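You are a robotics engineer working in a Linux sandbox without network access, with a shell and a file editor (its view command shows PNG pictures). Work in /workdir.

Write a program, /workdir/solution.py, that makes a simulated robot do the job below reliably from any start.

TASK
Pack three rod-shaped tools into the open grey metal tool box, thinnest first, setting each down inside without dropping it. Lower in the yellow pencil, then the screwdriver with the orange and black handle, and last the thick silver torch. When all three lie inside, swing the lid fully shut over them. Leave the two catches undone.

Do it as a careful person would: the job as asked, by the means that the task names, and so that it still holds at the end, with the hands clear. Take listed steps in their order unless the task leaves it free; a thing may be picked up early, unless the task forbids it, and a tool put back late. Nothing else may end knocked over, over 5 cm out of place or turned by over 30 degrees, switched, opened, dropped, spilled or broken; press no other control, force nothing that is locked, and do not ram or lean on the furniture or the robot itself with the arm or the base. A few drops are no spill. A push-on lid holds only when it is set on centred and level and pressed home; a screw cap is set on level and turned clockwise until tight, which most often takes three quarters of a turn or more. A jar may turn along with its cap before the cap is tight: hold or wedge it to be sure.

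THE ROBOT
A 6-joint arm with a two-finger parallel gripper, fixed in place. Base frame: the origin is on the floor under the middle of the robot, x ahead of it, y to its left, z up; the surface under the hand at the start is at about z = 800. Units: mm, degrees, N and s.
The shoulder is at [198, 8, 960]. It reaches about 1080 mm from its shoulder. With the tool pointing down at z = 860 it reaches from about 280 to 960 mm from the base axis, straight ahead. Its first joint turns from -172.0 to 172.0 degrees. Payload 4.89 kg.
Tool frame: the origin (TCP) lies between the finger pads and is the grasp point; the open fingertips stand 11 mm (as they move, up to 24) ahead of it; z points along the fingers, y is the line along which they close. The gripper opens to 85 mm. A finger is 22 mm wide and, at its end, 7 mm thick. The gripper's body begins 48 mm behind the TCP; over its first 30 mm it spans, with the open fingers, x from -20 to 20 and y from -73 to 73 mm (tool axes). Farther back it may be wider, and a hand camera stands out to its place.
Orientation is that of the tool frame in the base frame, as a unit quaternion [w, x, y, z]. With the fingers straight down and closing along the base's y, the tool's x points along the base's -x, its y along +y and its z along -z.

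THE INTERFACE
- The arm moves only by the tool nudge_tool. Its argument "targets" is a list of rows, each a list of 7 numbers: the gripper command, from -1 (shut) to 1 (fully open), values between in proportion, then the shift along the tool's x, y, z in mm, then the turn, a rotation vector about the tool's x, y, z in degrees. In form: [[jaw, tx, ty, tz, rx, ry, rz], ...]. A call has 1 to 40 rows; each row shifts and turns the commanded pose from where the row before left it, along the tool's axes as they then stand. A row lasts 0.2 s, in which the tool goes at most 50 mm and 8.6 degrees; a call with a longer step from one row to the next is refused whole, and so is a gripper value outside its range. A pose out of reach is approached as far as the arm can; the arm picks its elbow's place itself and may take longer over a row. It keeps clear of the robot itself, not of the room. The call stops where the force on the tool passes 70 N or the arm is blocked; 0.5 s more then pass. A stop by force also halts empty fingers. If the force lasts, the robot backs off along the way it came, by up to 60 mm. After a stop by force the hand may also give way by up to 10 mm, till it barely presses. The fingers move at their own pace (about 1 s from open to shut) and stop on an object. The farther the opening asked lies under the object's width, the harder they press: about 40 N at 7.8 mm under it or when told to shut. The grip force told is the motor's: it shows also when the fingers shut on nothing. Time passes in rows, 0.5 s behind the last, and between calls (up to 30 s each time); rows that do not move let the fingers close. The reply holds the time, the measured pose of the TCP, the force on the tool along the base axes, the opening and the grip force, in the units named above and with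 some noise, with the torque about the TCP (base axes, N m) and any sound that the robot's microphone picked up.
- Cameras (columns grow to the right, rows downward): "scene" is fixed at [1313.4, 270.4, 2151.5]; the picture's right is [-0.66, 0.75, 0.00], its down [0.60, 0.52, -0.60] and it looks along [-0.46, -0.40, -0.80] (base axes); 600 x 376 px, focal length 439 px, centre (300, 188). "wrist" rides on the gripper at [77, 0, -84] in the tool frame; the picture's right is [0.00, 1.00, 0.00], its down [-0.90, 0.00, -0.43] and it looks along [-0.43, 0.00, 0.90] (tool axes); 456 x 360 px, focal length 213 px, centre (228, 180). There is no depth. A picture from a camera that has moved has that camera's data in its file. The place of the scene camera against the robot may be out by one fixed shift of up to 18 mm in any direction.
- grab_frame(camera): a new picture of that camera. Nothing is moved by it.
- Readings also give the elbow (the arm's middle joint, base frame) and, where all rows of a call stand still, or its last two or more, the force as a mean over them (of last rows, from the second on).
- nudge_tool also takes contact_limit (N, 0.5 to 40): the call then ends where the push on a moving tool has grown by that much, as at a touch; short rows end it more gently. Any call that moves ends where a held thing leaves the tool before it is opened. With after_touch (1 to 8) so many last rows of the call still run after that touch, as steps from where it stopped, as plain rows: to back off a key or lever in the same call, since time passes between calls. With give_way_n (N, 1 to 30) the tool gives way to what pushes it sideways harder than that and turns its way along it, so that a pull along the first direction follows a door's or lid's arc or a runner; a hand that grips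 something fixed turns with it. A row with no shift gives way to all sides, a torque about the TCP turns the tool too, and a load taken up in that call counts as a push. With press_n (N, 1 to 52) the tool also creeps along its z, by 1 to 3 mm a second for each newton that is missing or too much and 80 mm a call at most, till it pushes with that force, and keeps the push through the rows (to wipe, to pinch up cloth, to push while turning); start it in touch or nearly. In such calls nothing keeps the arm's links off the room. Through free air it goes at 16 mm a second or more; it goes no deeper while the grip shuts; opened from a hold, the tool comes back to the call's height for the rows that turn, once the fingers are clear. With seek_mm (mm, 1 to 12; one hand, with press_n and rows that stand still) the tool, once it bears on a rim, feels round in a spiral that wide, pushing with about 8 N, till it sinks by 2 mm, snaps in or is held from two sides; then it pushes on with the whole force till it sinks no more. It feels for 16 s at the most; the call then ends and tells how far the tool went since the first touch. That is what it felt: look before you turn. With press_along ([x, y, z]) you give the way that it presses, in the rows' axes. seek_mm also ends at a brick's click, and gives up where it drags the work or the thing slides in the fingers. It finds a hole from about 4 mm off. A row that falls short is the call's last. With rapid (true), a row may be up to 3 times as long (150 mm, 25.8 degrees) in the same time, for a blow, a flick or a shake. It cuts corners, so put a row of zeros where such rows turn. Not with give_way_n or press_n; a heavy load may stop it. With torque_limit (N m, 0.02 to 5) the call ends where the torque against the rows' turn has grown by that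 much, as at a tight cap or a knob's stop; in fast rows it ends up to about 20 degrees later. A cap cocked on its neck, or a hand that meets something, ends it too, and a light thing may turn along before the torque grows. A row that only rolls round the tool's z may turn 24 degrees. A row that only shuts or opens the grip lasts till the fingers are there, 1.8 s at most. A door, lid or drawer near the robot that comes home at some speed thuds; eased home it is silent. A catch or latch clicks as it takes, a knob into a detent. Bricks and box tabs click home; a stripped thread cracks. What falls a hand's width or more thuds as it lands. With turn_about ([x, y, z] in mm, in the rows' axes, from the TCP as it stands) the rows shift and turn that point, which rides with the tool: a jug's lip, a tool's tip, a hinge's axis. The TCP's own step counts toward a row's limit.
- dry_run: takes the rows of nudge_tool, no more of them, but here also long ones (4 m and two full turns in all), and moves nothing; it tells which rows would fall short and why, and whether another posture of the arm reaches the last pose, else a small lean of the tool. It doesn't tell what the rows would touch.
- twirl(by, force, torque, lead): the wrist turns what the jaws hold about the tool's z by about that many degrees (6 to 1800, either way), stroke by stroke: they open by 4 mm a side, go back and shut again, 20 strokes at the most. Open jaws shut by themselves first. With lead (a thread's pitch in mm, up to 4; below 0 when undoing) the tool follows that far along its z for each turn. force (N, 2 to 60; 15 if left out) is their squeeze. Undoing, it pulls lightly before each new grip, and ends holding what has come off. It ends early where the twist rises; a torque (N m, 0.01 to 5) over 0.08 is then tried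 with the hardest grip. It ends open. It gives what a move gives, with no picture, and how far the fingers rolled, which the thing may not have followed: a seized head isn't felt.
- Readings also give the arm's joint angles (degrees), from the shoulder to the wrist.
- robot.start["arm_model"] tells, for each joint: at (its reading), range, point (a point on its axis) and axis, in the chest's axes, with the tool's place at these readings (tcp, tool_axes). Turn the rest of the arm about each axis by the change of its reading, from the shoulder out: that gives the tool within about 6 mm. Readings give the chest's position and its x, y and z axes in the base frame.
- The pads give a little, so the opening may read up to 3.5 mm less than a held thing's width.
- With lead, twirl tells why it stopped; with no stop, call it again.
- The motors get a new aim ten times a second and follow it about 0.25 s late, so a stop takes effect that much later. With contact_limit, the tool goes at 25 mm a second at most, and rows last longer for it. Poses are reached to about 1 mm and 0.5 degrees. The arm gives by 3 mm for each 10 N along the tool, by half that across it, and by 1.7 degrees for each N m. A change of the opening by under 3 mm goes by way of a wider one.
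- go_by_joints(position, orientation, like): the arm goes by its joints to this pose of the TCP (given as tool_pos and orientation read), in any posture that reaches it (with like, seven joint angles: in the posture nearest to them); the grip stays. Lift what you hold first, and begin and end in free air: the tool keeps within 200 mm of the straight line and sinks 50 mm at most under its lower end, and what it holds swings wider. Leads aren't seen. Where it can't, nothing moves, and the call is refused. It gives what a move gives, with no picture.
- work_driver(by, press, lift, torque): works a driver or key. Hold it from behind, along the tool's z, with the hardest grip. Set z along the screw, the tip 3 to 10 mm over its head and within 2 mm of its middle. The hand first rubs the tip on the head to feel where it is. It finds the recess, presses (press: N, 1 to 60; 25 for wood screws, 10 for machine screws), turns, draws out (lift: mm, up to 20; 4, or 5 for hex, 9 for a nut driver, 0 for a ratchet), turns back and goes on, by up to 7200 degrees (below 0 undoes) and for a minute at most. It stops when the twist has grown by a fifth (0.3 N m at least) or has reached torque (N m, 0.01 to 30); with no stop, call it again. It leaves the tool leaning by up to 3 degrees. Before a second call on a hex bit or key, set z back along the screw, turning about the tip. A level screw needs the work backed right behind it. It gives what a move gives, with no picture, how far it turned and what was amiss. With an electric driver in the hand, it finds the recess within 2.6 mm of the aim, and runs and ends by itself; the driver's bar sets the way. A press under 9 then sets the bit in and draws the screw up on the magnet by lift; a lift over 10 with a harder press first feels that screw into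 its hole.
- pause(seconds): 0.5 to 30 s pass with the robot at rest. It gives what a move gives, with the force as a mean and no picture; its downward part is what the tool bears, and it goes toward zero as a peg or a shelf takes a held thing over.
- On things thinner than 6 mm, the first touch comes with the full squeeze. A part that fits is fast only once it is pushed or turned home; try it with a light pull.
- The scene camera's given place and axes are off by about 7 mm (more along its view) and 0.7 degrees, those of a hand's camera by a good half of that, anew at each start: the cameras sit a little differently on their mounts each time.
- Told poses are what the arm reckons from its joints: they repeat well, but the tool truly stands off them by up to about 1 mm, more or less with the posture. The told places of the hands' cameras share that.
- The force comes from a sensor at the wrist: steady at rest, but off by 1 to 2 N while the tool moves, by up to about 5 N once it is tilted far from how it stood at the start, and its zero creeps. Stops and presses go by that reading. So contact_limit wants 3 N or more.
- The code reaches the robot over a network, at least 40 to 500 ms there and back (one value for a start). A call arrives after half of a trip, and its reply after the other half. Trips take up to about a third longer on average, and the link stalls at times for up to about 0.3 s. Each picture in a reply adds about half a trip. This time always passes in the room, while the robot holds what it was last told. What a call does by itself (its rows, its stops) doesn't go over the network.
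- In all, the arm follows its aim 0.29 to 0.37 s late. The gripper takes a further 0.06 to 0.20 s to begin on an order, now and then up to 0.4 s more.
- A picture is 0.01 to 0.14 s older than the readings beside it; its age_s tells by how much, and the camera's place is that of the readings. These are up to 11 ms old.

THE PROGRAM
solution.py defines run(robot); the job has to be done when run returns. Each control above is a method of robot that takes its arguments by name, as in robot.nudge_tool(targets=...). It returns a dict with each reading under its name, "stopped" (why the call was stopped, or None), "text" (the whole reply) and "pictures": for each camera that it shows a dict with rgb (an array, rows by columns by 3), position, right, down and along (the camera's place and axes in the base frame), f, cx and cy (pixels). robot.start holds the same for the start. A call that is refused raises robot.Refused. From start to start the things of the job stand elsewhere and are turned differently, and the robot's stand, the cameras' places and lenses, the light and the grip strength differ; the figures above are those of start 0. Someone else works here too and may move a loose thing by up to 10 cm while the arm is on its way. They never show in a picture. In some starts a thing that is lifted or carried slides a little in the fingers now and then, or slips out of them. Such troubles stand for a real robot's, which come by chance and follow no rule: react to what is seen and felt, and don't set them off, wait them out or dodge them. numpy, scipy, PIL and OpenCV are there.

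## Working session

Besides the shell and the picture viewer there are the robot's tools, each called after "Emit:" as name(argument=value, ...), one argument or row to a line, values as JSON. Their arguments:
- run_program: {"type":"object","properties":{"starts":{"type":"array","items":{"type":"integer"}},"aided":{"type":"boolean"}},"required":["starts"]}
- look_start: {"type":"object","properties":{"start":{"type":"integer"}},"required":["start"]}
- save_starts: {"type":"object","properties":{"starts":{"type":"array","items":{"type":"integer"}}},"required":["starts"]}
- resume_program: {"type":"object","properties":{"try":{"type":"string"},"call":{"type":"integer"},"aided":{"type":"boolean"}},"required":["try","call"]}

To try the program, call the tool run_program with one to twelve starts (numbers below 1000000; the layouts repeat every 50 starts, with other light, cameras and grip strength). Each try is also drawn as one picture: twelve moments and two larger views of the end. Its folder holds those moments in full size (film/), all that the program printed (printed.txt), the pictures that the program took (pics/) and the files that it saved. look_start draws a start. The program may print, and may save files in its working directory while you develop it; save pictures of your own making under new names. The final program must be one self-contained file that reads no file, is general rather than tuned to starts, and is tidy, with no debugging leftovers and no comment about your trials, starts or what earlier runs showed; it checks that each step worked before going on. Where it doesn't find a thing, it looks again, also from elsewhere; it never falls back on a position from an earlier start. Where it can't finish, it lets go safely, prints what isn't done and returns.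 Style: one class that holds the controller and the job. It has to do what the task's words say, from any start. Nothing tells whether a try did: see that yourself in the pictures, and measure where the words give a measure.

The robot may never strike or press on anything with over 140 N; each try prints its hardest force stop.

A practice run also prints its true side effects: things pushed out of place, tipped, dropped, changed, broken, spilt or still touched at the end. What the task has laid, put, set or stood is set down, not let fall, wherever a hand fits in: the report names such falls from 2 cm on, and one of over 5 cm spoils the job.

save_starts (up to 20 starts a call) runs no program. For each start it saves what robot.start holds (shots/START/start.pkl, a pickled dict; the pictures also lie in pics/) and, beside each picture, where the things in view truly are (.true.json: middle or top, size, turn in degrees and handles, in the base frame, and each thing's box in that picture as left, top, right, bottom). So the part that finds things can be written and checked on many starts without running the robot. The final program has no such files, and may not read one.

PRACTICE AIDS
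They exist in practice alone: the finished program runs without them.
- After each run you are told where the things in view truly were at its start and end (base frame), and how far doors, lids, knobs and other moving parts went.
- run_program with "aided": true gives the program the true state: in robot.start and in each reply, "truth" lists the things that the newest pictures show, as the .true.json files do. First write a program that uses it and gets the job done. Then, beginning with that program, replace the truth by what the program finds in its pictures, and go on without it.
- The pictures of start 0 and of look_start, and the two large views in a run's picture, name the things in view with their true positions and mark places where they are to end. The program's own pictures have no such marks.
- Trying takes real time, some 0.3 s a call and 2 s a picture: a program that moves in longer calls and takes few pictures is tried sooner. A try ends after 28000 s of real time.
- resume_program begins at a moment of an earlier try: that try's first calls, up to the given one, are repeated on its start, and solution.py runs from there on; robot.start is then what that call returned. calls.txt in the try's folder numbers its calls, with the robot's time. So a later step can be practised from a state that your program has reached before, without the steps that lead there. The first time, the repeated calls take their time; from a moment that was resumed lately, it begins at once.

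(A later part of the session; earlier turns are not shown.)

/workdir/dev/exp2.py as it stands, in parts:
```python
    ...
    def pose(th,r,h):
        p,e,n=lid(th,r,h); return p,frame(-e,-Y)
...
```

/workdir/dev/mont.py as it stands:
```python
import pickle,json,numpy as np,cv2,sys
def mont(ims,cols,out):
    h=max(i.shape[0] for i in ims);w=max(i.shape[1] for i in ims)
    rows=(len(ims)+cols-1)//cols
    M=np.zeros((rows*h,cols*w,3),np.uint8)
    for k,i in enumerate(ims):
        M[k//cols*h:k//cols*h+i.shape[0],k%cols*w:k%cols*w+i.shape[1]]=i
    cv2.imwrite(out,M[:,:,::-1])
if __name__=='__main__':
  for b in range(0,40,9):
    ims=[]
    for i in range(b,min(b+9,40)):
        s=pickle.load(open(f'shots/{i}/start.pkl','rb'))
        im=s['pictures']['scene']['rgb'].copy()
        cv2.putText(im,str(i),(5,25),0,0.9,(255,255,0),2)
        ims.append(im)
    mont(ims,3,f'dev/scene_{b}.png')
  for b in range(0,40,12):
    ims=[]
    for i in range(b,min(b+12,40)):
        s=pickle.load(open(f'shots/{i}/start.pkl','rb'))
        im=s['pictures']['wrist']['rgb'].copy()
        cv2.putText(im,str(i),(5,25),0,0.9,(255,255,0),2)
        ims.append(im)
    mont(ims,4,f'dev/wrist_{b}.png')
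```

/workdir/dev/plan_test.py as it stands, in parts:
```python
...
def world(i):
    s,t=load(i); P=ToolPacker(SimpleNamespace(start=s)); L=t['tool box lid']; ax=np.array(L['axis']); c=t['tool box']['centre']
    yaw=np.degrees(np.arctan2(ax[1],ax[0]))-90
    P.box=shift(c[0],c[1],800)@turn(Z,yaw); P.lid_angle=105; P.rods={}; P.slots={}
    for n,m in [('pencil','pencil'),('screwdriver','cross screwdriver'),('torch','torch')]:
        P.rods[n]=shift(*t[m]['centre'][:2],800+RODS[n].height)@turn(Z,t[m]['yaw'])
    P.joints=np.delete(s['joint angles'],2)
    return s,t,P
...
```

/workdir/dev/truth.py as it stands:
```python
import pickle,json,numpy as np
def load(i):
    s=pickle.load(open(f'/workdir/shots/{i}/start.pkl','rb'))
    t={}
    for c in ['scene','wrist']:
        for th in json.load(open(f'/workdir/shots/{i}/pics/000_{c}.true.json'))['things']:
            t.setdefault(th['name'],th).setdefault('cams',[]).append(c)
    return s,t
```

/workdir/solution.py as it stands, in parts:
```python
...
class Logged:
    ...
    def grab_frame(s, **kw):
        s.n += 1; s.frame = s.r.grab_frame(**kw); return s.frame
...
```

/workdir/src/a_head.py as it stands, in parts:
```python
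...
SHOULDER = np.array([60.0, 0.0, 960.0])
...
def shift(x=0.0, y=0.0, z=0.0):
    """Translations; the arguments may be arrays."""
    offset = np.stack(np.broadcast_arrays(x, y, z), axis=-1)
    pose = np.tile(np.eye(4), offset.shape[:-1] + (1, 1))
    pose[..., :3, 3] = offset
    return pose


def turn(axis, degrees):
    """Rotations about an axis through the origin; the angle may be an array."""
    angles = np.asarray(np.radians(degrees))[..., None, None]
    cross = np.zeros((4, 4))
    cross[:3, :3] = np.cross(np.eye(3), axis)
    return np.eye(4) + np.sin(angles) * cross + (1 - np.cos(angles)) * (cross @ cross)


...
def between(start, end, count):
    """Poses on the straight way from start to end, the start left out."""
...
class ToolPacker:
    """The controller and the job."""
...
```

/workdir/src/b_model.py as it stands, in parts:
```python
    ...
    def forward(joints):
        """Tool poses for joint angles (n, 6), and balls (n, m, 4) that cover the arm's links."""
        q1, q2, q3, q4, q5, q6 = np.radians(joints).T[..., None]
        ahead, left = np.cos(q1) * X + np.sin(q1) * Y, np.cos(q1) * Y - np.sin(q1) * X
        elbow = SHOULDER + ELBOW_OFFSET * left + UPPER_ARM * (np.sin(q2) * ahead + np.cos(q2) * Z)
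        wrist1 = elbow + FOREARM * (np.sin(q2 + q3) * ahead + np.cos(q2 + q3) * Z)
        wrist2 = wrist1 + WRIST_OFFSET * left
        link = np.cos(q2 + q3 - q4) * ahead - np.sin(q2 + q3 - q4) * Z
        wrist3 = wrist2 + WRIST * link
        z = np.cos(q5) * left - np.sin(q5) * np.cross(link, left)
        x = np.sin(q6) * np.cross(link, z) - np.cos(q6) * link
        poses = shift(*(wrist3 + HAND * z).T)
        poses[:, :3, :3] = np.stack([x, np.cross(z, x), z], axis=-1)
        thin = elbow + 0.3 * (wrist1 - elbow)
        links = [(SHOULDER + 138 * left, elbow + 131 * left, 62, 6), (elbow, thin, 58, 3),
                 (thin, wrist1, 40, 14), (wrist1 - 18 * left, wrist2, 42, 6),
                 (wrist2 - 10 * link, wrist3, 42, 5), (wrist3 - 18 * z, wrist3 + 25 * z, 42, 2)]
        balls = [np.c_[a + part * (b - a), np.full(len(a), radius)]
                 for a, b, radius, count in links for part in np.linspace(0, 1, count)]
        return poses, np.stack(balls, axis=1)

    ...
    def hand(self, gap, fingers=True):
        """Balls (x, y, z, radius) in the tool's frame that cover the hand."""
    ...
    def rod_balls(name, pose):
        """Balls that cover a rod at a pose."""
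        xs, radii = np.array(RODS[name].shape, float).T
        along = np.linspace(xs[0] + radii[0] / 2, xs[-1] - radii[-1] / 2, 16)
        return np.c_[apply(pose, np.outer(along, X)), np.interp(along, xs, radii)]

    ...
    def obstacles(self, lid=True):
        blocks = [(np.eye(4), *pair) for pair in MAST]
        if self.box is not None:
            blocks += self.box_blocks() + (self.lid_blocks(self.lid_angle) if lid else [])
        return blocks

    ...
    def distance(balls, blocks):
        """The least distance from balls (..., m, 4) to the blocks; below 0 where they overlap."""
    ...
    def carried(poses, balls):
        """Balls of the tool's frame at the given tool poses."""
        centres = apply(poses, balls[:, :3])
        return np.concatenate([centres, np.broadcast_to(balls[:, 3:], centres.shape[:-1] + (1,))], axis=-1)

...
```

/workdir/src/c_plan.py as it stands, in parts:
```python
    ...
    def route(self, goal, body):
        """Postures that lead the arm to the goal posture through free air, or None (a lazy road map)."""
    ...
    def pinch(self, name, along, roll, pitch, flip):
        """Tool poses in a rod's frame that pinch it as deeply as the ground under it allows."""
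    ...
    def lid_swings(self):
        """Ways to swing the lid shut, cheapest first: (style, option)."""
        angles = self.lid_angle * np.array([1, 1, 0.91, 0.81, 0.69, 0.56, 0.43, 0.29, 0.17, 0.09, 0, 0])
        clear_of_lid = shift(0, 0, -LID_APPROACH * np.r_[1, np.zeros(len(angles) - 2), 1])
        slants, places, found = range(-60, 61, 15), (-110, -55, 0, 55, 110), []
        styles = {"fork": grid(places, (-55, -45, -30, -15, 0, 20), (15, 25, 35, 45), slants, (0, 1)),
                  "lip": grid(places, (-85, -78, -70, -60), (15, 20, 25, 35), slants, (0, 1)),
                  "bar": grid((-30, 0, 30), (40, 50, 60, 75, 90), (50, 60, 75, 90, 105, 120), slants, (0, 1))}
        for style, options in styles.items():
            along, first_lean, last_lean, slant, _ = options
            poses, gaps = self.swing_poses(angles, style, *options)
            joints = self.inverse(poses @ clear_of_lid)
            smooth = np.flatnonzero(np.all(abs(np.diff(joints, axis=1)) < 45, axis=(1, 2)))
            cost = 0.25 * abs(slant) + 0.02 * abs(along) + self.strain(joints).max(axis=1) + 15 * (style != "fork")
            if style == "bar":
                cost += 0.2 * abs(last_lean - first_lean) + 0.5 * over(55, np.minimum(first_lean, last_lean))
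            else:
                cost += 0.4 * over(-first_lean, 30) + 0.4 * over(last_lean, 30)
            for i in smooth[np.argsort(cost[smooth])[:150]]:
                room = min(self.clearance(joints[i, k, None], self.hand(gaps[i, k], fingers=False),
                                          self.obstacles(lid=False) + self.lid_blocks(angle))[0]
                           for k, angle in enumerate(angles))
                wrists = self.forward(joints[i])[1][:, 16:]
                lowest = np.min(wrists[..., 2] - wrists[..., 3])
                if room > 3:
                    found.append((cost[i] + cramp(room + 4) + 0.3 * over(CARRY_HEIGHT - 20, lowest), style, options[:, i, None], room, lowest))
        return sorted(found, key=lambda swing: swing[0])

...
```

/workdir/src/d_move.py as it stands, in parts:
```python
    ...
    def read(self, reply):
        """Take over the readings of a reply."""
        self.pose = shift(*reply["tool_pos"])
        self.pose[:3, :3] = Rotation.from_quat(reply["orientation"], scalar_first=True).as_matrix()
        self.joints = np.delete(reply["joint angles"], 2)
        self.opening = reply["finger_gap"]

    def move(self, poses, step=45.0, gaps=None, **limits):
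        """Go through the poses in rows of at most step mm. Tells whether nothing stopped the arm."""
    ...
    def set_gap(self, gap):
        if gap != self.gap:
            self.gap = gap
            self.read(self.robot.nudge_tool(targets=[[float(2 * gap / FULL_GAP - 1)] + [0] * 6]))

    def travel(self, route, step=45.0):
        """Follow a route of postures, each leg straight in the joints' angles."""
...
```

```bash
cd /workdir; sed -n 10,42p runs/010_start5/log.txt | cut -c1-150; echo; sed -n 17,28p runs/010_start20/log.txt | cut -c1-150; sed -n 34,48p runs/010_start20/log.txt | cut -c1-150; grep -A8 swing runs/010_start20/log.txt | cut -c1-150; echo;  sed -n 17,28p runs/010_start38/log.txt | cut -c1-420; grep -A8 swing runs/010_start38/log.txt | cut -c1-150; grep -A8 swing runs/010_start3/log.txt | cut -c1-150;  grep -A8 swing runs/010_start9/log.txt | cut -c1-150
```

```text
  32.5   nudge#15 rows1 limNone -> [522.  498.9 971.5] F[-0.5  0.3  1.1] T[-0.02 -0.02  0.02] gap32.3  
  40.3   nudge#16 rows35 limNone -> [445.2 343.9 920.6] F[-0.9  1.2  0.4] T[-0.15 -0.03 -0.19] gap32.3  
  45.0   nudge#18 rows8 lim10 -> [506.4 362.9 855.2] F[-1.   0.8  0.5] T[-0.14 -0.05 -0.16] gap32.3  
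  47.6   nudge#20 rows4 lim10 -> [531.9 371.8 829.1] F[-1.6  0.8  0.4] T[-0.13 -0.1  -0.21] gap32.3  
  49.6   nudge#21 rows1 limNone -> [531.  370.9 831.9] F[-0.6  1.5  1.1] T[-0.18  0.   -0.17] gap0.0 stopped in row 1: the held thing left the tool; t
  51.2   nudge#22 rows1 limNone -> [531.  370.9 831.9] F[-0.7  1.1  0. ] T[-0.12 -0.04 -0.17] gap32.0  
  53.3   nudge#23 rows7 limNone -> [444.9 343.7 919.9] F[-0.7  1.   0.3] T[-0.13 -0.01 -0.18] gap32.0  
  61.5   nudge#24 rows36 limNone -> [523.8 498.3 971.1] F[ 0.3 -0.1  1.5] T[0.04 0.12 0.01] gap32.0  
  63.3   nudge#25 rows1 limNone -> [523.9 498.2 970.8] F[0.1 0.  1.3] T[0.04 0.08 0.  ] gap85.3  
  63.3 pick pencil [59.  6. 38.  1.] [ 30. -45. 120.  12.   0.] c44
  68.3   nudge#27 rows1 limNone -> [523.9 498.2 970.8] F[-0.1 -0.3  1.5] T[0.06 0.05 0.02] gap31.6  
  76.1   nudge#28 rows35 limNone -> [449.7 342.7 918.8] F[-0.8  1.3 -0.3] T[-0.14 -0.06 -0.2 ] gap31.6  
  80.7   nudge#30 rows8 lim10 -> [511.  362.4 855.6] F[-1.3  1.2  0.1] T[-0.14 -0.12 -0.21] gap31.6  
  82.8   nudge#32 rows5 limNone -> [449.5 343.1 918.8] F[-0.7  1.1  0. ] T[-0.09 -0.02 -0.18] gap31.6  
  91.0   nudge#33 rows36 limNone -> [530.7 496.4 970.1] F[-0.3  0.4  0.9] T[-0.05 -0.01 -0.01] gap31.6  
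  92.8   nudge#34 rows1 limNone -> [530.6 496.3 970. ] F[-0.1 -0.5  0.9] T[0.06 0.03 0.03] gap85.3  
  92.8 pick pencil [49.  8. 58.  1.] [ 40. -57. 120.  12.  -7.] c188
 111.7   nudge#36 rows1 limNone -> [530.6 496.3 970. ] F[-0.4  0.5  1.1] T[-0.04 -0.01  0.  ] gap32.3  
 119.7   nudge#37 rows36 limNone -> [459.  250.8 867.5] F[-1.3  0.9 -0.1] T[-0.05 -0.06 -0.28] gap32.3  
 123.3   nudge#39 rows6 lim10 -> [508.4 277.4 837.5] F[-2.4  0.9 -0.1] T[-0.06 -0.13 -0.37] gap32.3  
 125.4   nudge#41 rows3 lim10 -> [528.5 288.5 825.4] F[-1.7  1.   0. ] T[-0.06 -0.07 -0.32] gap32.3  
 127.1   nudge#42 rows1 limNone -> [527.9 288.7 828.4] F[-1.8  1.1  0.5] T[ 0.02 -0.11 -0.31] gap0.0 stopped in row 1: the held thing left the tool; t
 128.7   nudge#43 rows1 limNone -> [527.8 288.8 828.4] F[-1.8  1.5 -0.4] T[-0.07 -0.09 -0.38] gap32.0  
 130.5   nudge#44 rows5 limNone -> [459.3 251.4 866.8] F[-1.   1.1 -0.3] T[-0.04 -0.03 -0.3 ] gap32.0  
 139.8   nudge#45 rows40 limNone -> [443.4 412.3 982.3] F[-0.7  0.9  0.6] T[-0.12 -0.05 -0.06] gap32.0  
 142.1   nudge#46 rows7 limNone -> [447.7 397.7 998.3] F[-0.3  0.8  0.9] T[-0.11  0.03 -0.04] gap32.0  
 143.8   nudge#47 rows1 limNone -> [447.7 397.7 998.3] F[-0.4  0.4  1.1] T[-0.05  0.04 -0.01] gap85.3  
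 143.8 pick pencil none

  41.6 place [  10. -135.  215.   19.    2.] [512.6 310.8 832.9] settle3 c111
  45.7   nudge#24 rows13 limNone -> [ 511.4  310.7 1023.7] F[-0.2 -0.3 -0.2] T[ 0.02  0.01 -0.01] gap6.8  
  45.7 inhand err [-0.   0.4  0.9] tilt 29 ex -2
  45.7 box [606. 228.] -137.0 lid 105.0
  54.6   nudge#26 rows17 lim12 -> [512.8 311.1 830.5] F[-1.6 -1.2  5.8] T[ 0.13 -0.09  0.  ] gap6.8  
  55.6   nudge#27 rows1 limNone -> [513.5 311.1 830.6] F[-1.1 -0.8  0.5] T[ 0.08 -0.16  0.02] gap6.8  
  57.0   nudge#28 rows1 limNone -> [513.4 311.5 831.3] F[-1.  -0.5  3.6] T[ 0.01 -0.06  0.02] gap22.4  
  60.4   nudge#29 rows13 limNone -> [ 513.1  310.3 1022.7] F[-1.2 -0.7 -0.4] T[ 0.05 -0.11  0.02] gap22.1  
  62.5   nudge#30 rows6 limNone -> [547.6 367.9 983.7] F[-0.3 -0.7  0. ] T[ 0.1  -0.05 -0.01] gap22.1  
  64.3   nudge#31 rows1 limNone -> [547.7 367.8 983.8] F[-0.5 -0.4 -0.2] T[ 0.05 -0.08  0.  ] gap85.3  
  69.7   nudge#33 rows21 limNone -> [904.9  31.4 990. ] F[-0.2  0.7 -0.3] T[-0.1  -0.06  0.01] gap85.3  
  69.7 pick screwdriver [-48. -31. -23.   0.] [ 11. -41. 236.  28.   2.] c88
  89.7   nudge#42 rows4 limNone -> [965.3 -46.7 860.5] F[ 0.2  0.9 -1.6] T[-0.01 -0.07 -0.06] gap27.9  
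  91.5   nudge#43 rows5 limNone -> [921.7 -90.7 939.5] F[-0.4  1.3 -1.5] T[-0.07 -0.14 -0.11] gap27.9  
  91.5 place [  9. -41. 235.  27.   2.] [588.3 217.9 846.7] settle4 c63
  98.4   nudge#44 rows27 limNone -> [ 590.1  218.7 1025.4] F[-0.6 -0.1 -0.6] T[-0.02 -0.08  0.03] gap27.9  
  98.4 inhand err [1.3 0.5 1.8] tilt 59 ex -2
  98.4 box [613. 236.] -136.3 lid 105.0
  98.4 place [  9. -50. 235.  27.   3.] [588.8 232.3 849.3] settle6 c69
 100.2   nudge#46 rows1 limNone -> [ 588.8  232.8 1025.1] F[-0.7 -0.8 -0.6] T[ 0.07 -0.11  0.  ] gap27.9  
 100.2 inhand err [ 1.5 -0.2  1. ] tilt 59 ex -3
 100.2 box [613. 236.] -136.3 lid 105.0
 108.5   nudge#48 rows16 lim12 -> [589.5 232.2 845.6] F[-0.6 -0.1 -0.5] T[-0.01 -0.09  0.04] gap27.9  
 109.5   nudge#49 rows1 limNone -> [589.5 232.4 847.8] F[-1.2 -0.7 -0.8] T[ 0.04 -0.14  0.05] gap27.9  
 110.9   nudge#50 rows1 limNone -> [589.5 232.4 847.8] F[-1.1 -0.6  0. ] T[ 0.04 -0.11  0.05] gap45.2  
 114.1   nudge#51 rows12 limNone -> [ 589.4  233.  1024.8] F[-0.7 -1.1 -0.1] T[ 0.08 -0.06 -0.02] gap45.2  
 117.8   nudge#52 rows14 limNone -> [633.8 276.7 998.6] F[-0.2 -0.7  0.3] T[ 0.1  -0.04 -0.02] gap45.2  
 180.3 swing fork [ 0. 20. 45. 30.  0.]
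 189.5   nudge#79 rows13 limNone -> [ 444.8  115.  1163.5] F[ 0.4  1.4 -0.8] T[-0.14 -0.09 -0.13] gap85.3  
 190.7   nudge#80 rows1 limNone -> [ 444.9  115.  1163.3] F[ 0.6  1.7 -0.5] T[-0.19 -0.03 -0.16] gap75.1  
 193.8   nudge#81 rows6 lim8 -> [ 484.3  113.2 1124. ] F[-0.3  1.2 -0.5] T[-0.13 -0.11 -0.1 ] gap75.1  
 208.1   nudge#82 rows40 lim25 -> [675.1 295.2 983.3] F[ 1.1  1.7 -3. ] T[-0.06 -0.05  0.11] gap76.2  
 210.3   nudge#83 rows7 lim25 -> [678.2 297.9 959.8] F[ 0.3  3.2 -3.4] T[-0.06 -0.08  0.24] gap76.5  ['heard: thud']
 211.3   nudge#84 rows1 lim8 -> [677.6 297.4 957.7] F[ 0.6  1.1 -0.6] T[ 0.   -0.1   0.13] gap75.5  
 213.1   nudge#85 rows5 limNone -> [681.9 340.5 990.9] F[-0.6 -0.4 -0.2] T[-0.05 -0.07  0.07] gap75.1  
 222.1   nudge#86 rows40 limNone -> [ 557.5  381.3 1179.5] F[ 0.6 -0.4 -0.2] T[ 0.02  0.05 -0.02] gap75.1  

  48.1 place [ 29.  87.  64. -21. -11.] [ 578.4 -327.6  856.4] settle17 c120
  56.5   nudge#24 rows35 limNone -> [ 577.7 -326.9 1031. ] F[ 0.7 -1.7 -0.6] T[0.27 0.11 0.02] gap6.7  
  56.5 inhand err [ 1.3 -0.8 -0.9] tilt 23 ex 11
  56.5 box [ 652. -208.] -194.2 lid 105.0
  65.0   nudge#26 rows16 lim12 -> [ 579.5 -327.6  857. ] F[-0.1 -1.9 -0.4] T[ 0.27 -0.01 -0.06] gap0.0 stopped in row 16: the force on the tool changed by as much as was asked; the commanded pose now lies on the row's line, as far along as the tool got 
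  66.0   nudge#27 rows1 limNone -> [ 579.4 -327.5  859. ] F[ 0.  -2.1 -0.2] T[ 0.28  0.01 -0.05] gap0.0  
  67.3   nudge#28 rows1 limNone -> [ 578.8 -325.5  857.6] F[-0.6  6.4 -4.1] T[0.19 0.11 0.26] gap21.2  
  70.5   nudge#29 rows12 limNone -> [ 578.  -329.7 1034. ] F[ 0.7 -2.5 -1. ] T[ 0.39  0.11 -0.03] gap22.1  
  73.5   nudge#30 rows11 limNone -> [ 656.5 -316.2  997.6] F[-0.4 -0.2 -0.4] T[ 0.02 -0.04  0.  ] gap22.1  
  75.4   nudge#31 rows1 limNone -> [ 656.7 -316.1  997.9] F[-0.2 -0.1 -0.9] T[0.02 0.   0.  ] gap85.3  
  78.7   nudge#33 rows11 limNone -> [ 427.5 -595.   991.4] F[0.4 0.5 0.1] T[-0.08  0.06  0.02] gap85.3  
  78.7 pick screwdriver [-55. -31.  14.   1.] [-18. -77. 234.  23.   3.] c84
 188.4 swing bar [-30.  40.  60.  15.   1.]
 196.0   nudge#79 rows20 limNone -> [ 403.9 -182.6 1050.5] F[ 3.5 -4.3  2.4] T[0.4  0.53 0.51] gap85.3  
 197.8   nudge#80 rows1 limNone -> [ 403.8 -182.7 1050.5] F[ 3.7 -4.4  2.4] T[0.41 0.54 0.52] gap28.3  
 200.8   nudge#81 rows6 lim8 -> [ 451.3 -179.9 1018.2] F[ 3.8 -4.7  2.2] T[0.41 0.53 0.57] gap28.3  
 203.0   nudge#82 rows1 limNone -> [ 450.8 -179.8 1017.7] F[ 2.4 -4.7  2.2] T[0.44 0.63 0.79] gap10.1  
 213.0   nudge#83 rows40 lim25 -> [ 645.5 -234.9 1025.8] F[ 0.   1.5 -9.5] T[0.22 0.04 0.03] gap10.1  
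 215.1   nudge#84 rows7 lim25 -> [ 656.1 -237.8 1012.7] F[ 4.3 -0.6 -5.7] T[ 0.35 -0.05  0.18] gap10.1  ['heard: thud']
 217.3   nudge#85 rows1 limNone -> [ 655.9 -237.4 1014. ] F[ 0.  -1.1 -0.9] T[ 0.16  0.04 -0.06] gap28.8  
 219.1   nudge#86 rows5 limNone -> [ 675.8 -259.  1055.6] F[ 0.2 -1.3 -0.4] T[ 0.17  0.04 -0.07] gap28.8  
 190.8 swing bar [30. 40. 75.  0.  0.]
 200.8   nudge#77 rows35 limNone -> [ 349.6  371.8 1048.3] F[-0.8 -1.9  0.1] T[0.13 0.06 0.14] gap85.2  
 202.8   nudge#78 rows1 limNone -> [ 349.5  371.7 1048.3] F[-0.8 -1.6  0.1] T[0.13 0.04 0.11] gap29.2  
 205.7   nudge#79 rows6 lim8 -> [ 387.1  396.5 1017.6] F[-0.5 -1.7  0.2] T[0.13 0.09 0.15] gap29.2  
 211.5   nudge#80 rows1 limNone -> [ 386.9  396.4 1017.1] F[-2.4 -3.   0.3] T[0.01 0.09 0.22] gap9.6  
 221.4   nudge#81 rows40 lim25 -> [ 551.3  507.2 1022.1] F[ 7.   0.1 -3.1] T[0.03 0.09 0.  ] gap9.6  
 223.6   nudge#82 rows7 lim25 -> [ 559.1  512.2 1010.5] F[ 9.5 -0.2 -3.1] T[0.08 0.   0.01] gap9.6  
 225.8   nudge#83 rows1 limNone -> [ 559.2  512.3 1010.5] F[ 0.4 -0.2 -0.6] T[ 0.01  0.05 -0.02] gap29.6  
 227.6   nudge#84 rows5 limNone -> [ 568.1  520.1 1063.9] F[ 0.9  0.4 -0.7] T[-0.07  0.14 -0.02] gap29.6  
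 217.0 swing lip [  0. -70.  35.   0.   0.]
 223.2   nudge#86 rows15 limNone -> [ 932.5 -402.8 1167.9] F[ 2.6 -0.4  0.9] T[ 0.09  0.31 -0.11] gap85.2  
 225.0   nudge#87 rows1 limNone -> [ 932.5 -402.7 1167.7] F[ 2.5 -0.4  0.6] T[ 0.07  0.27 -0.11] gap36.0  
 228.2   nudge#88 rows6 lim8 -> [ 971.7 -425.  1135.8] F[ 2.1  0.2 -0.5] T[-0.05  0.11 -0.13] gap36.0  
 230.4   nudge#89 rows1 limNone -> [ 971.5 -425.  1137.3] F[ 5.2 -2.2  3. ] T[-0.04  0.01 -0.02] gap18.0  
 244.8   nudge#90 rows40 lim25 -> [ 757.2 -300.5  985.4] F[ 1.8  0.3 -3.6] T[ 0.    0.19 -0.15] gap63.9  
 247.1   nudge#91 rows7 lim25 -> [ 756.6 -300.3  960.4] F[-0.9  1.6 -1.6] T[ 0.1   0.35 -0.11] gap64.5  
 248.2   nudge#92 rows1 lim8 -> [ 758.3 -300.1  955.4] F[1.9 0.2 0.1] T[-0.01  0.18 -0.12] gap63.2  
 250.1   nudge#93 rows5 limNone -> [ 719.1 -277.6  987. ] F[ 2.8 -1.   0.2] T[ 0.1   0.25 -0.07] gap63.2  
```

View /workdir/runs/010_start5/film.png

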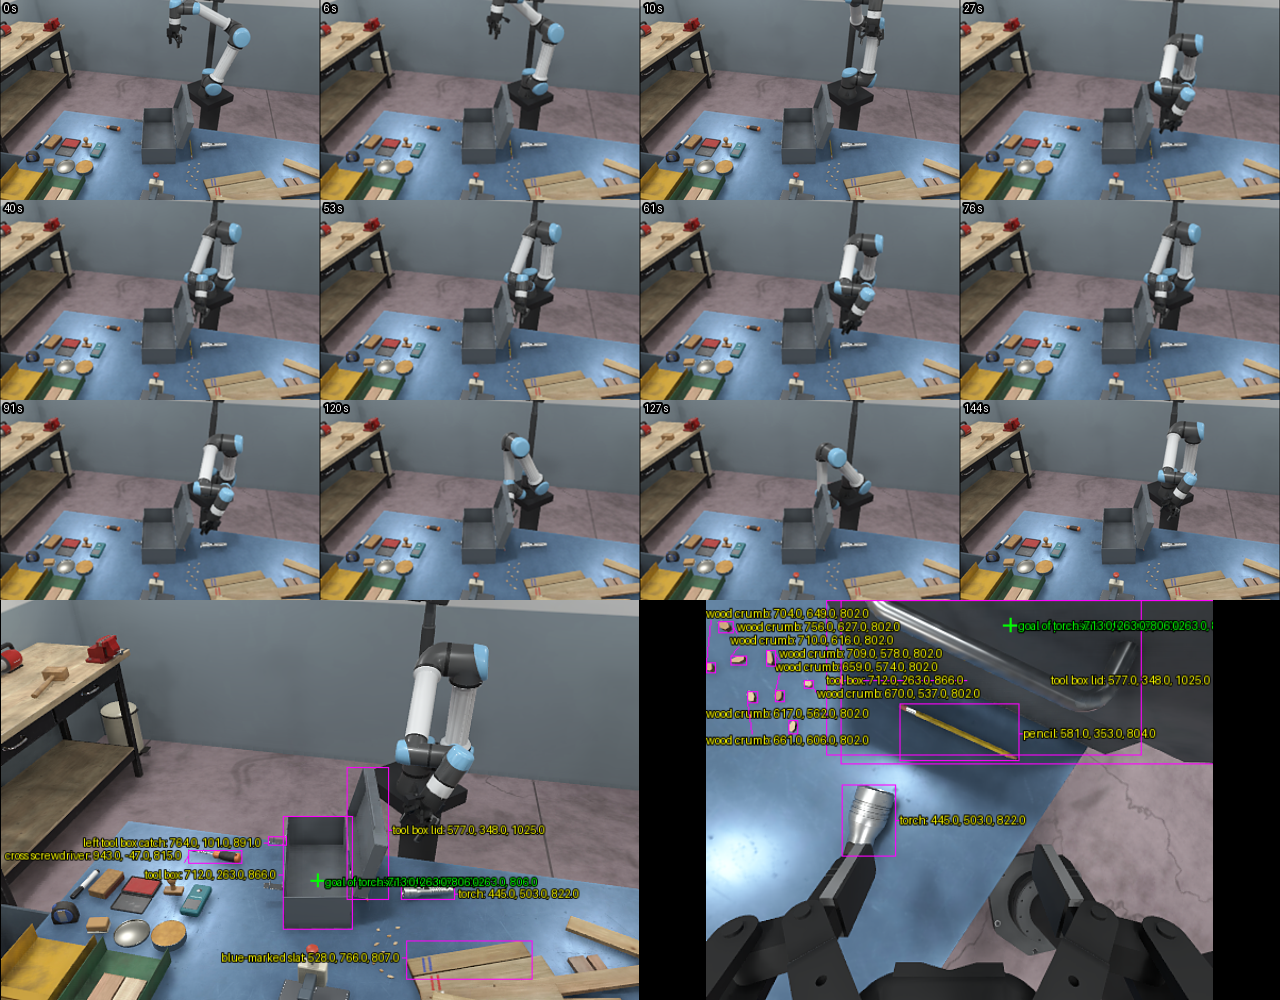

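```bash
cd /workdir; python3 - <<'E'
import pickle,numpy as np
for r in ['010_start20','010_start38']:
  S=pickle.load(open(f'runs/{r}/shots.pkl','rb'))
  for k,s in enumerate(S):
    t=s['truth']; g=lambda n:(t[n]['centre'],t[n]['yaw']) if n in t else None
    if 6<k<17: print(k,s['tag'],s['doing'],g('tool box'),g('pencil'),s['joints'].round())
E
cat runs/010_start20/calls.txt | sed -n 26,31p | cut -c1-200; ls runs/010_start20 runs/010_start20/film
```

```text
7 look_at/snap pencil ([606.0, 228.0, 866.0], -137.0) ([475.0, 545.0, 804.0], 28.0) [37. 39. 60. 90. 86. 27.]
8 pick_up/snap pencil ([606.0, 228.0, 866.0], -137.0) ([475.0, 545.0, 804.0], 28.0) [40. 48. 47. 73. 86. 11.]
9 pick_up/snap pencil ([606.0, 228.0, 866.0], -137.0) ([475.0, 545.0, 804.0], 28.0) [40. 46. 64. 88. 86. 12.]
10 lay_in/snap pencil ([606.0, 228.0, 866.0], -137.0) ([505.0, 320.0, 1000.0], 79.0) [ 24.  25.  74.  70.  99. -54.]
11 look_at/snap pencil ([606.0, 228.0, 866.0], -137.0) ([507.0, 320.0, 807.0], 78.0) [ 26.  23.  84.  98.  94. -24.]
12 look_at/snap screwdriver ([606.0, 228.0, 866.0], -137.0) ([507.0, 320.0, 807.0], 78.0) [  -5.   49.   44.  100.   97. -136.]
13 pick_up/snap screwdriver ([606.0, 228.0, 866.0], -137.0) ([507.0, 320.0, 807.0], 78.0) [-24.  47.  66. 128.  55.  -6.]
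14 pick_up/snap screwdriver ([606.0, 228.0, 866.0], -137.0) ([507.0, 320.0, 807.0], 78.0) [-21.  56.  60. 135.  56.  -1.]
15 lay_in/snap screwdriver ([613.0, 236.0, 866.0], -136.0) ([513.0, 327.0, 807.0], 79.0) [ 17.  30.  68.  67. 110. 100.]
16 lay_in/snap screwdriver ([613.0, 236.0, 866.0], -136.0) ([513.0, 327.0, 807.0], 79.0) [ 19.  31.  66.  66. 110. 102.]
7 look_at/snap pencil ([652.0, -208.0, 866.0], 166.0) ([487.0, 264.0, 804.0], 157.0) [ 12.  14.  97. 102.  86.  22.]
8 pick_up/snap pencil ([652.0, -208.0, 866.0], 166.0) ([487.0, 264.0, 804.0], 157.0) [ 35.  -2. 128. 138. 108.  56.]
9 pick_up/snap pencil ([652.0, -208.0, 866.0], 166.0) ([487.0, 264.0, 804.0], 157.0) [ 31.  10. 133. 156. 107.  52.]
10 lay_in/snap pencil ([652.0, -208.0, 866.0], 166.0) ([602.0, -286.0, 999.0], -130.0) [-48.  27.  70.  76.  82. -94.]
11 look_at/snap pencil ([656.0, -207.0, 866.0], 164.0) ([597.0, -286.0, 807.0], -135.0) [-39.  31.  70.  91.  92.  -9.]
12 look_at/snap screwdriver ([656.0, -207.0, 866.0], 164.0) ([597.0, -286.0, 807.0], -135.0) [-67.  33.  68.  96.  98. -56.]
13 pick_up/snap screwdriver ([656.0, -207.0, 866.0], 164.0) ([597.0, -286.0, 807.0], -135.0) [ -88.   13.  122.  164.   71. -143.]
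14 pick_up/snap screwdriver ([656.0, -207.0, 866.0], 164.0) ([597.0, -286.0, 807.0], -135.0) [ -85.   27.  117.  174.   72. -140.]
15 lay_in/snap screwdriver ([656.0, -207.0, 866.0], 164.0) ([597.0, -286.0, 807.0], -135.0) [-27.  28.  70.  70.  97. -68.]
16 lay_in/snap screwdriver ([656.0, -207.0, 866.0], 164.0) ([597.0, -286.0, 807.0], -135.0) [-26.  28.  70.  72.  97. -66.]
26 54.6 s nudge_tool
27 55.6 s nudge_tool
28 57.0 s nudge_tool
29 60.4 s nudge_tool
30 62.5 s nudge_tool
31 64.3 s nudge_tool
runs/010_start20:
calls.txt
film
film.png
log.txt
pics
printed.txt
shots.pkl
solution.py

runs/010_start20/film:
00_0s.png
01_8s.png
02_28s.png
03_40s.png
04_60s.png
05_79s.png
06_98s.png
07_118s.png
08_148s.png
09_165s.png
10_208s.png
11_232s.png
```

```bash
cd /workdir; cat > dev/handpic.py <<'E'
from plan_test import *
import pickle
from mont import mont
P=pickle.load(open('/workdir/runs/008_start6/pics.pkl','rb')); print(P.keys())
import glob
for fn in glob.glob('/workdir/runs/00[4-8]*/pics.pkl'):
    Q=pickle.load(open(fn,'rb')); print(fn, list(Q.keys()) if isinstance(Q,dict) else len(Q))
E
cd dev; python3 handpic.py
```

```text
dict_keys(['pencil', 'torch', 'cross screwdriver', 'handle0', 'handle1'])
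/workdir/runs/008_start6/pics.pkl ['pencil', 'torch', 'cross screwdriver', 'handle0', 'handle1']
/workdir/runs/004_start6/pics.pkl 6
```

```bash
cd /workdir/dev; cat > t1.py <<'E'
from plan_test import *
import pickle
s,t,P=world(20); S=pickle.load(open('/workdir/runs/010_start20/shots.pkl','rb'))
P.box=shift(606,228,800)@turn(Z,-137)
def rep(q,body):
    poses,links=P.forward(q); b=P.carried(poses,body)
    for name,B in (('links',links),('body',b)):
        d=np.array([P.distance(B[:,[k]],P.obstacles()) for k in range(B.shape[1])]); k,i=np.unravel_index(d.argmin(),d.shape)
        print(name,'ball',k,'at',i,len(q),d.min().round(1),B[i,k].round())
body=np.vstack([P.hand(31),P.rod_balls('screwdriver',np.linalg.inv(P.pinch('screwdriver',-48.,-31.,-23.,0.)))])
a,b=S[13]['joints'],S[14]['joints']
rep(np.linspace(a,a+(b-a)*1.45,30),body)
P.joints=a; r=P.route(S[15]['joints'],body); print(np.round(r))
rep(np.vstack([np.linspace(x,y,30) for x,y in itertools.pairwise([a,*r])]),body)
E
python3 t1.py; sed -n 28,38p ../runs/010_start20/log.txt | cut -c1-150
```

```text
links ball 5 at 29 30 28.2 [ 453.   11. 1173.   62.]
body ball 54 at 29 30 124.5 [842.  -1. 813.   4.]
[[-14.  39.  59. 121.  58.  -6.]
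 [ 17.  21.  68.  77.  94.  68.]
 [ 17.  30.  68.  67. 110. 100.]]
links ball 29 at 18 90 79.2 [ 725.  -76. 1178.   42.]
body ball 39 at 89 90 43.6 [ 586.  160. 1005.   15.]
  69.7 pick screwdriver [-48. -31. -23.   0.] [ 11. -41. 236.  28.   2.] c88
  74.0   nudge#35 rows1 limNone -> [904.9  31.4 990.2] F[0.  0.2 0.7] T[0.   0.   0.01] gap55.1  
  79.3   nudge#36 rows22 limNone -> [922.2 -90.1 939.6] F[ 0.5  1.4 -0.3] T[-0.08  0.   -0.07] gap55.1  
  83.9   nudge#38 rows8 lim10 -> [961.8 -50.4 867.7] F[-0.3  0.7 -0.8] T[ 0.   -0.12 -0.06] gap55.1  
  86.5   nudge#40 rows4 lim10 -> [979.8 -34.4 837.9] F[-0.3  1.5  0.1] T[-0.13 -0.06 -0.12] gap55.1  
  88.1   nudge#41 rows1 limNone -> [980.8 -34.7 838.6] F[-0.8  0.6 -1. ] T[ 0.06 -0.14 -0.07] gap27.9  
  89.7   nudge#42 rows4 limNone -> [965.3 -46.7 860.5] F[ 0.2  0.9 -1.6] T[-0.01 -0.07 -0.06] gap27.9  
  91.5   nudge#43 rows5 limNone -> [921.7 -90.7 939.5] F[-0.4  1.3 -1.5] T[-0.07 -0.14 -0.11] gap27.9  
  91.5 place [  9. -41. 235.  27.   2.] [588.3 217.9 846.7] settle4 c63
  98.4   nudge#44 rows27 limNone -> [ 590.1  218.7 1025.4] F[-0.6 -0.1 -0.6] T[-0.02 -0.08  0.03] gap27.9  
  98.4 inhand err [1.3 0.5 1.8] tilt 59 ex -2
```

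```bash
cd /workdir; cat src/a_head.py src/b_model.py src/c_plan.py src/d_move.py > solution.py; cat >> solution.py <<'E'

def run(robot):
    P=ToolPacker(robot); P.gap=55.
    def rep(tag):
        t={k['name']:k for k in robot.grab_frame(camera='scene')['truth']}
        print(tag,P.joints.round(),t['tool box']['centre'],t['tool box']['yaw'],t['tool box lid']['now'])
    rep('start')
    h=P.pose.copy(); g=h.copy(); g[:3,3]=(979.8,-34.4,837.9)
    for p in between(h,g,2): P.move([p],step=12,contact_limit=10); rep('down')
    P.set_gap(0.); rep('shut')
    g[:3,3]=(921.7,-90.7,939.5); P.move([g],step=20); rep('up')
    for q in [[-14,39,59,121,58,-6],[1.5,30,63.5,99,76,31],[17,21,68,77,94,68],[17,30,68,67,110,100]]:
        P.travel([np.array(q,float)],35); rep('way')
E
```

```text
(no output)
```

Emit:
resume_program(
  try="010_start20",
  call=38,
  aided=true,
)

```text
start 20: the program ran to its end; ended at 101 s after 17 calls; force stops 0; side effects: screwdriver is still touched; picture: runs/011_start20/film.png
truly, at the start (base frame, mm): pencil middle [475.0, 545.0, 804.0], turned 28.0 degrees; tool box middle [606.0, 228.0, 866.0], turned -137.0 degrees; cross screwdriver middle [945.0, -16.0, 815.0], turned 173.0 degrees; torch middle [191.0, 723.0, 822.0], turned -31.0 degrees; tool box lid middle [489.0, 120.0, 1025.0], turned to 105.0 degrees (shut 0.0, open 105.0)
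truly, at the end (base frame, mm): pencil middle [512.0, 327.0, 807.0], turned 79.0 degrees; tool box middle [612.0, 236.0, 866.0], turned -137.0 degrees; cross screwdriver middle [571.0, 250.0, 1001.0], turned 97.0 degrees; torch middle [191.0, 723.0, 822.0], turned -31.0 degrees; tool box lid middle [496.0, 126.0, 1025.0], turned to 105.0 degrees (shut 0.0, open 105.0); right tool box catch middle [631.0, 405.0, 891.0], turned to 80.0 degrees (shut 0.0, open 80.0); left tool box catch middle [783.0, 246.0, 891.0], turned to 80.0 degrees (shut 0.0, open 80.0)
truly, parts that move: tool box lid turns from 0 (shut) to 105 (open) degrees: 105 at the start, 105 to 105 on the way, 105 at the end; right tool box catch turns from 0 (shut) to 80 (open) degrees: 80 at the start, 80 to 80 on the way, 80 at the end; left tool box catch turns from 0 (shut) to 80 (open) degrees: 80 at the start, 80 to 80 on the way, 80 at the end; gauge plunger slides from 0 (shut) to 40 (open) mm: -0 at the start, -0 to -0 on the way, -0 at the end
start [-21.  56.  60. 135.  56.  -1.] [606.0, 228.0, 866.0] -137.0 105.0
down [-20.  58.  58. 136.  56.  -0.] [606.0, 228.0, 866.0] -137.0 105.0
down [-19.  60.  56. 136.  57.   0.] [612.0, 236.0, 866.0] -137.0 105.0
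shut [-19.  60.  56. 136.  57.   1.] [612.0, 236.0, 866.0] -137.0 105.0
up [-24.  47.  65. 128.  55.  -6.] [612.0, 236.0, 866.0] -137.0 105.0
way [-14.  39.  59. 121.  58.  -6.] [612.0, 236.0, 866.0] -137.0 105.0
way [ 1. 30. 64. 99. 76. 31.] [612.0, 236.0, 866.0] -137.0 105.0
way [17. 21. 68. 77. 94. 68.] [612.0, 236.0, 866.0] -137.0 105.0
way [ 17.  30.  68.  67. 110. 100.] [612.0, 236.0, 866.0] -137.0 105.0
```

```bash
cd /workdir/dev; cat > t2.py <<'E'
from plan_test import *
from mont import mont
best=[]
for i in range(60):
    s,t=load(i); p=s['pictures']['scene']; q=np.delete(s['joint angles'],2)[None]
    pose,links=ToolPacker.forward(q); L=links[0]
    R=np.array([p['right'],p['down'],p['along']]); c=(L[:,:3]-p['position'])@R.T
    uv=c[:,:2]/c[:,2:]*p['f']+[p['cx'],p['cy']]
    if (uv[3:]>25).all() and (uv[3:]<[575,350]).all(): best.append((p['f']/c[5:,2].mean(),i))
best.sort(reverse=True); print(best[:8]); ims=[]
for _,i in best[:6]:
    s,t,P=world(i); p=s['pictures']['scene']; q=np.delete(s['joint angles'],2)[None]
    pose,links=P.forward(q); L=np.vstack([links[0],P.carried(pose,P.hand(85))[0]])
    R=np.array([p['right'],p['down'],p['along']]); c=(L[:,:3]-p['position'])@R.T
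    uv=c[:,:2]/c[:,2:]*p['f']+[p['cx'],p['cy']]; k=2.6
    im=cv2.resize(p['rgb'],None,fx=k,fy=k,interpolation=cv2.INTER_CUBIC); m=np.zeros(im.shape[:2],np.uint8)
    for (u,v),r in zip(uv*k,L[:,3]/c[:,2]*p['f']*k): cv2.circle(m,(int(u),int(v)),int(round(r)),1,-1)
    cv2.drawContours(im,cv2.findContours(m,cv2.RETR_LIST,1)[0],-1,(255,255,0),1)
    u,v=((uv[3:].min(0)+uv[3:].max(0))/2*k).astype(int); im=np.pad(im,((300,300),(300,300),(0,0)))
    ims.append(im[v+70:v+530,u+50:u+550])
mont(ims,3,'v.png')
E
python3 t2.py
```

```text
[(np.float64(0.43938518762070555), 13), (np.float64(0.4367691632225644), 4), (np.float64(0.4148173654545286), 29), (np.float64(0.3875498861155005), 26), (np.float64(0.3800234959734265), 52), (np.float64(0.31099973903072087), 21), (np.float64(0.21279983294053909), 23)]
```

View /workdir/dev/v.png

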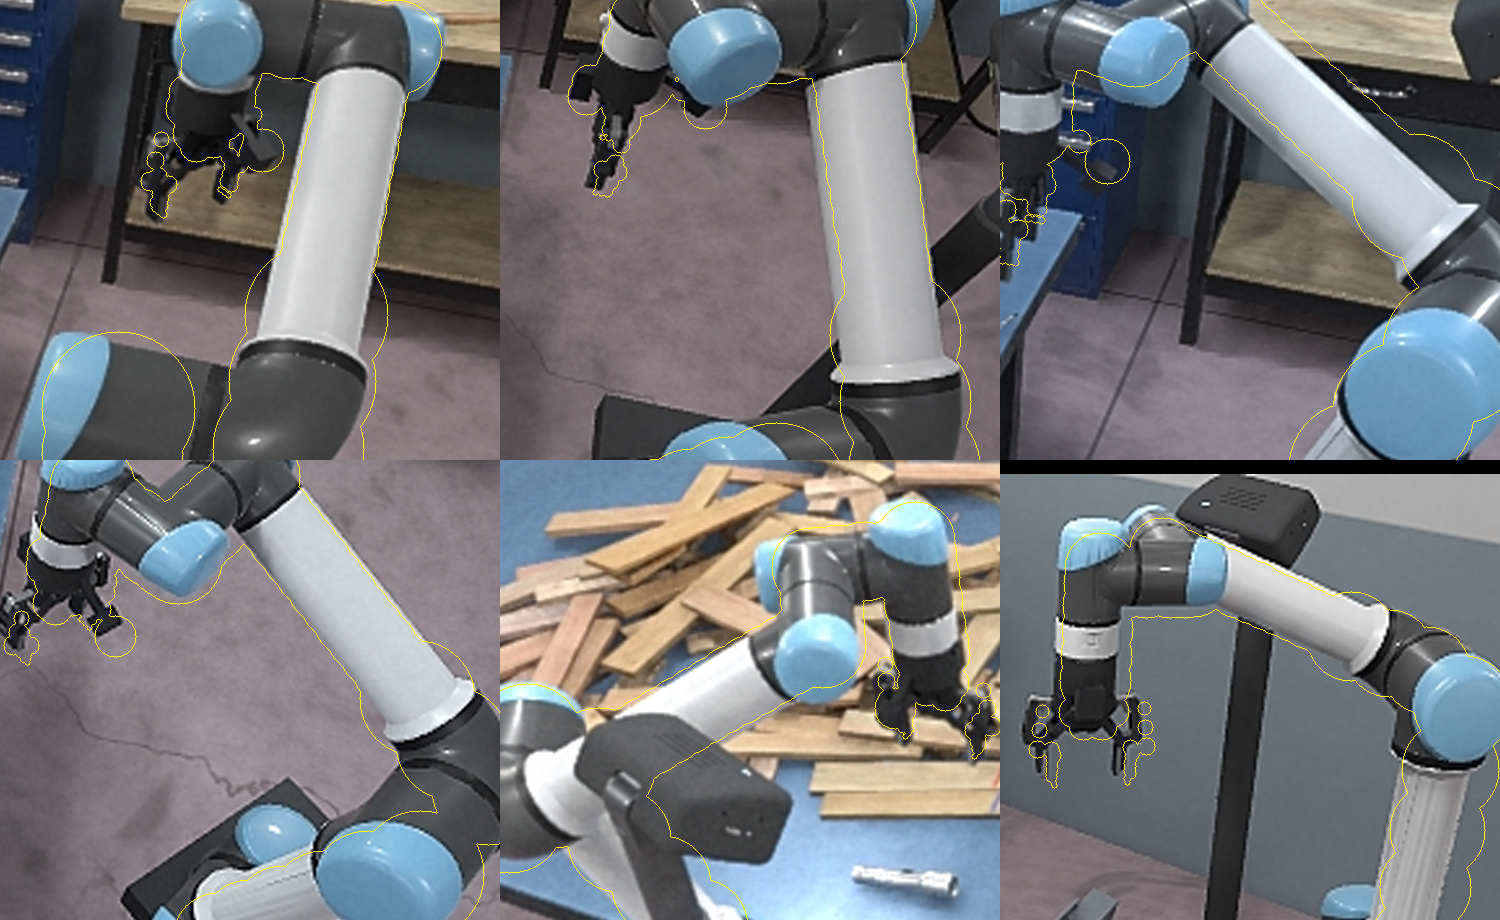

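```bash
cd /workdir; python3 - <<'E'
s=open('src/b_model.py').read()
a=s.index('        links = [(SHOULDER'); b=s.index('        balls = [np.c_')
s=s[:a]+'''        caps = elbow + 165 * left, wrist1 - 28 * left, wrist2 - 26 * link, wrist3 - 26 * z
        links = [(SHOULDER + 138 * left, elbow + 131 * left, 60, 7), (caps[0], elbow + 70 * left, 75, 2),
                 (elbow, thin, 58, 3), (thin, wrist1, 41, 14), (wrist1, wrist2, 42, 5), (wrist2, wrist3, 42, 4),
                 (wrist3, wrist3 + 25 * z, 42, 2), *((cap, cap, 47, 1) for cap in caps[1:])]
'''+s[b:]
open('src/b_model.py','w').write(s)
s=open('src/c_plan.py').read()
s=s.replace("[1][:, 16:]","[1][:, 19:]")
open('src/c_plan.py','w').write(s)
E
cd dev; cat > view.py <<'E'
import pickle,sys,cv2
from mont import mont
def show(items,cols=4,out='/workdir/dev/v.png'):
    ims=[]
    for r,k in items:
        s=pickle.load(open(f'/workdir/runs/{r}/shots.pkl','rb'))[k]; im=s['pic']['rgb'].copy()
        cv2.putText(im,f'{r[4:]} {k}',(3,15),0,0.5,(255,255,0),1); ims.append(im)
    mont(ims,cols,out)
if __name__=='__main__':
    r=sys.argv[1]; show([(r,int(k)) for k in sys.argv[2:]])
E
python3 view.py 010_start14 1 2 3 5 6 7 8 9 10 11 12 14
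```

```text
(no output)
```

View /workdir/dev/v.png

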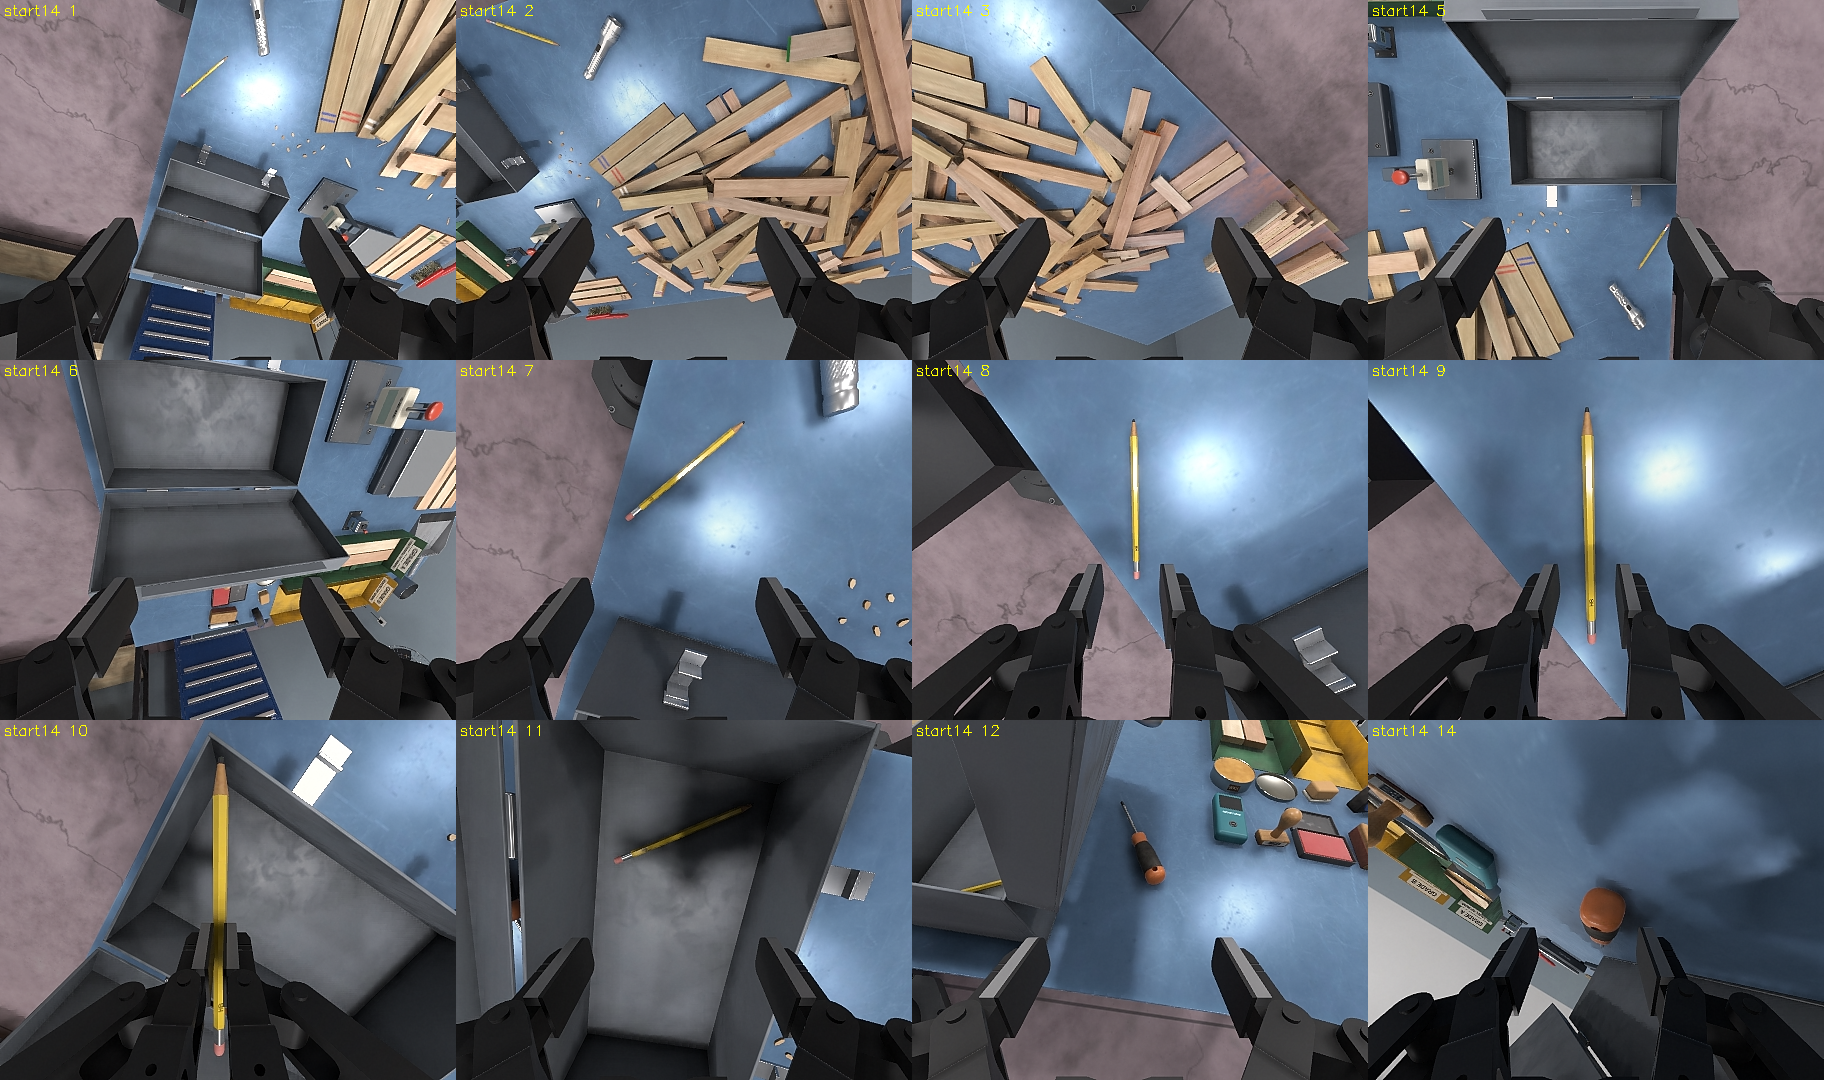

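```bash
cd /workdir/dev; python3 - <<'E'
from view import *
import glob
items=[]
for r in ['010_start9','010_start3','010_start38','010_start20']:
    S=pickle.load(open(f'/workdir/runs/{r}/shots.pkl','rb'))
    k=[i for i,s in enumerate(S) if s['doing']=='torch']
    items+=[(r,k[0]),(r,k[2]),(r,k[-1]),(r,len(S)-1)]
show(items)
E
```

```text
(no output)
```

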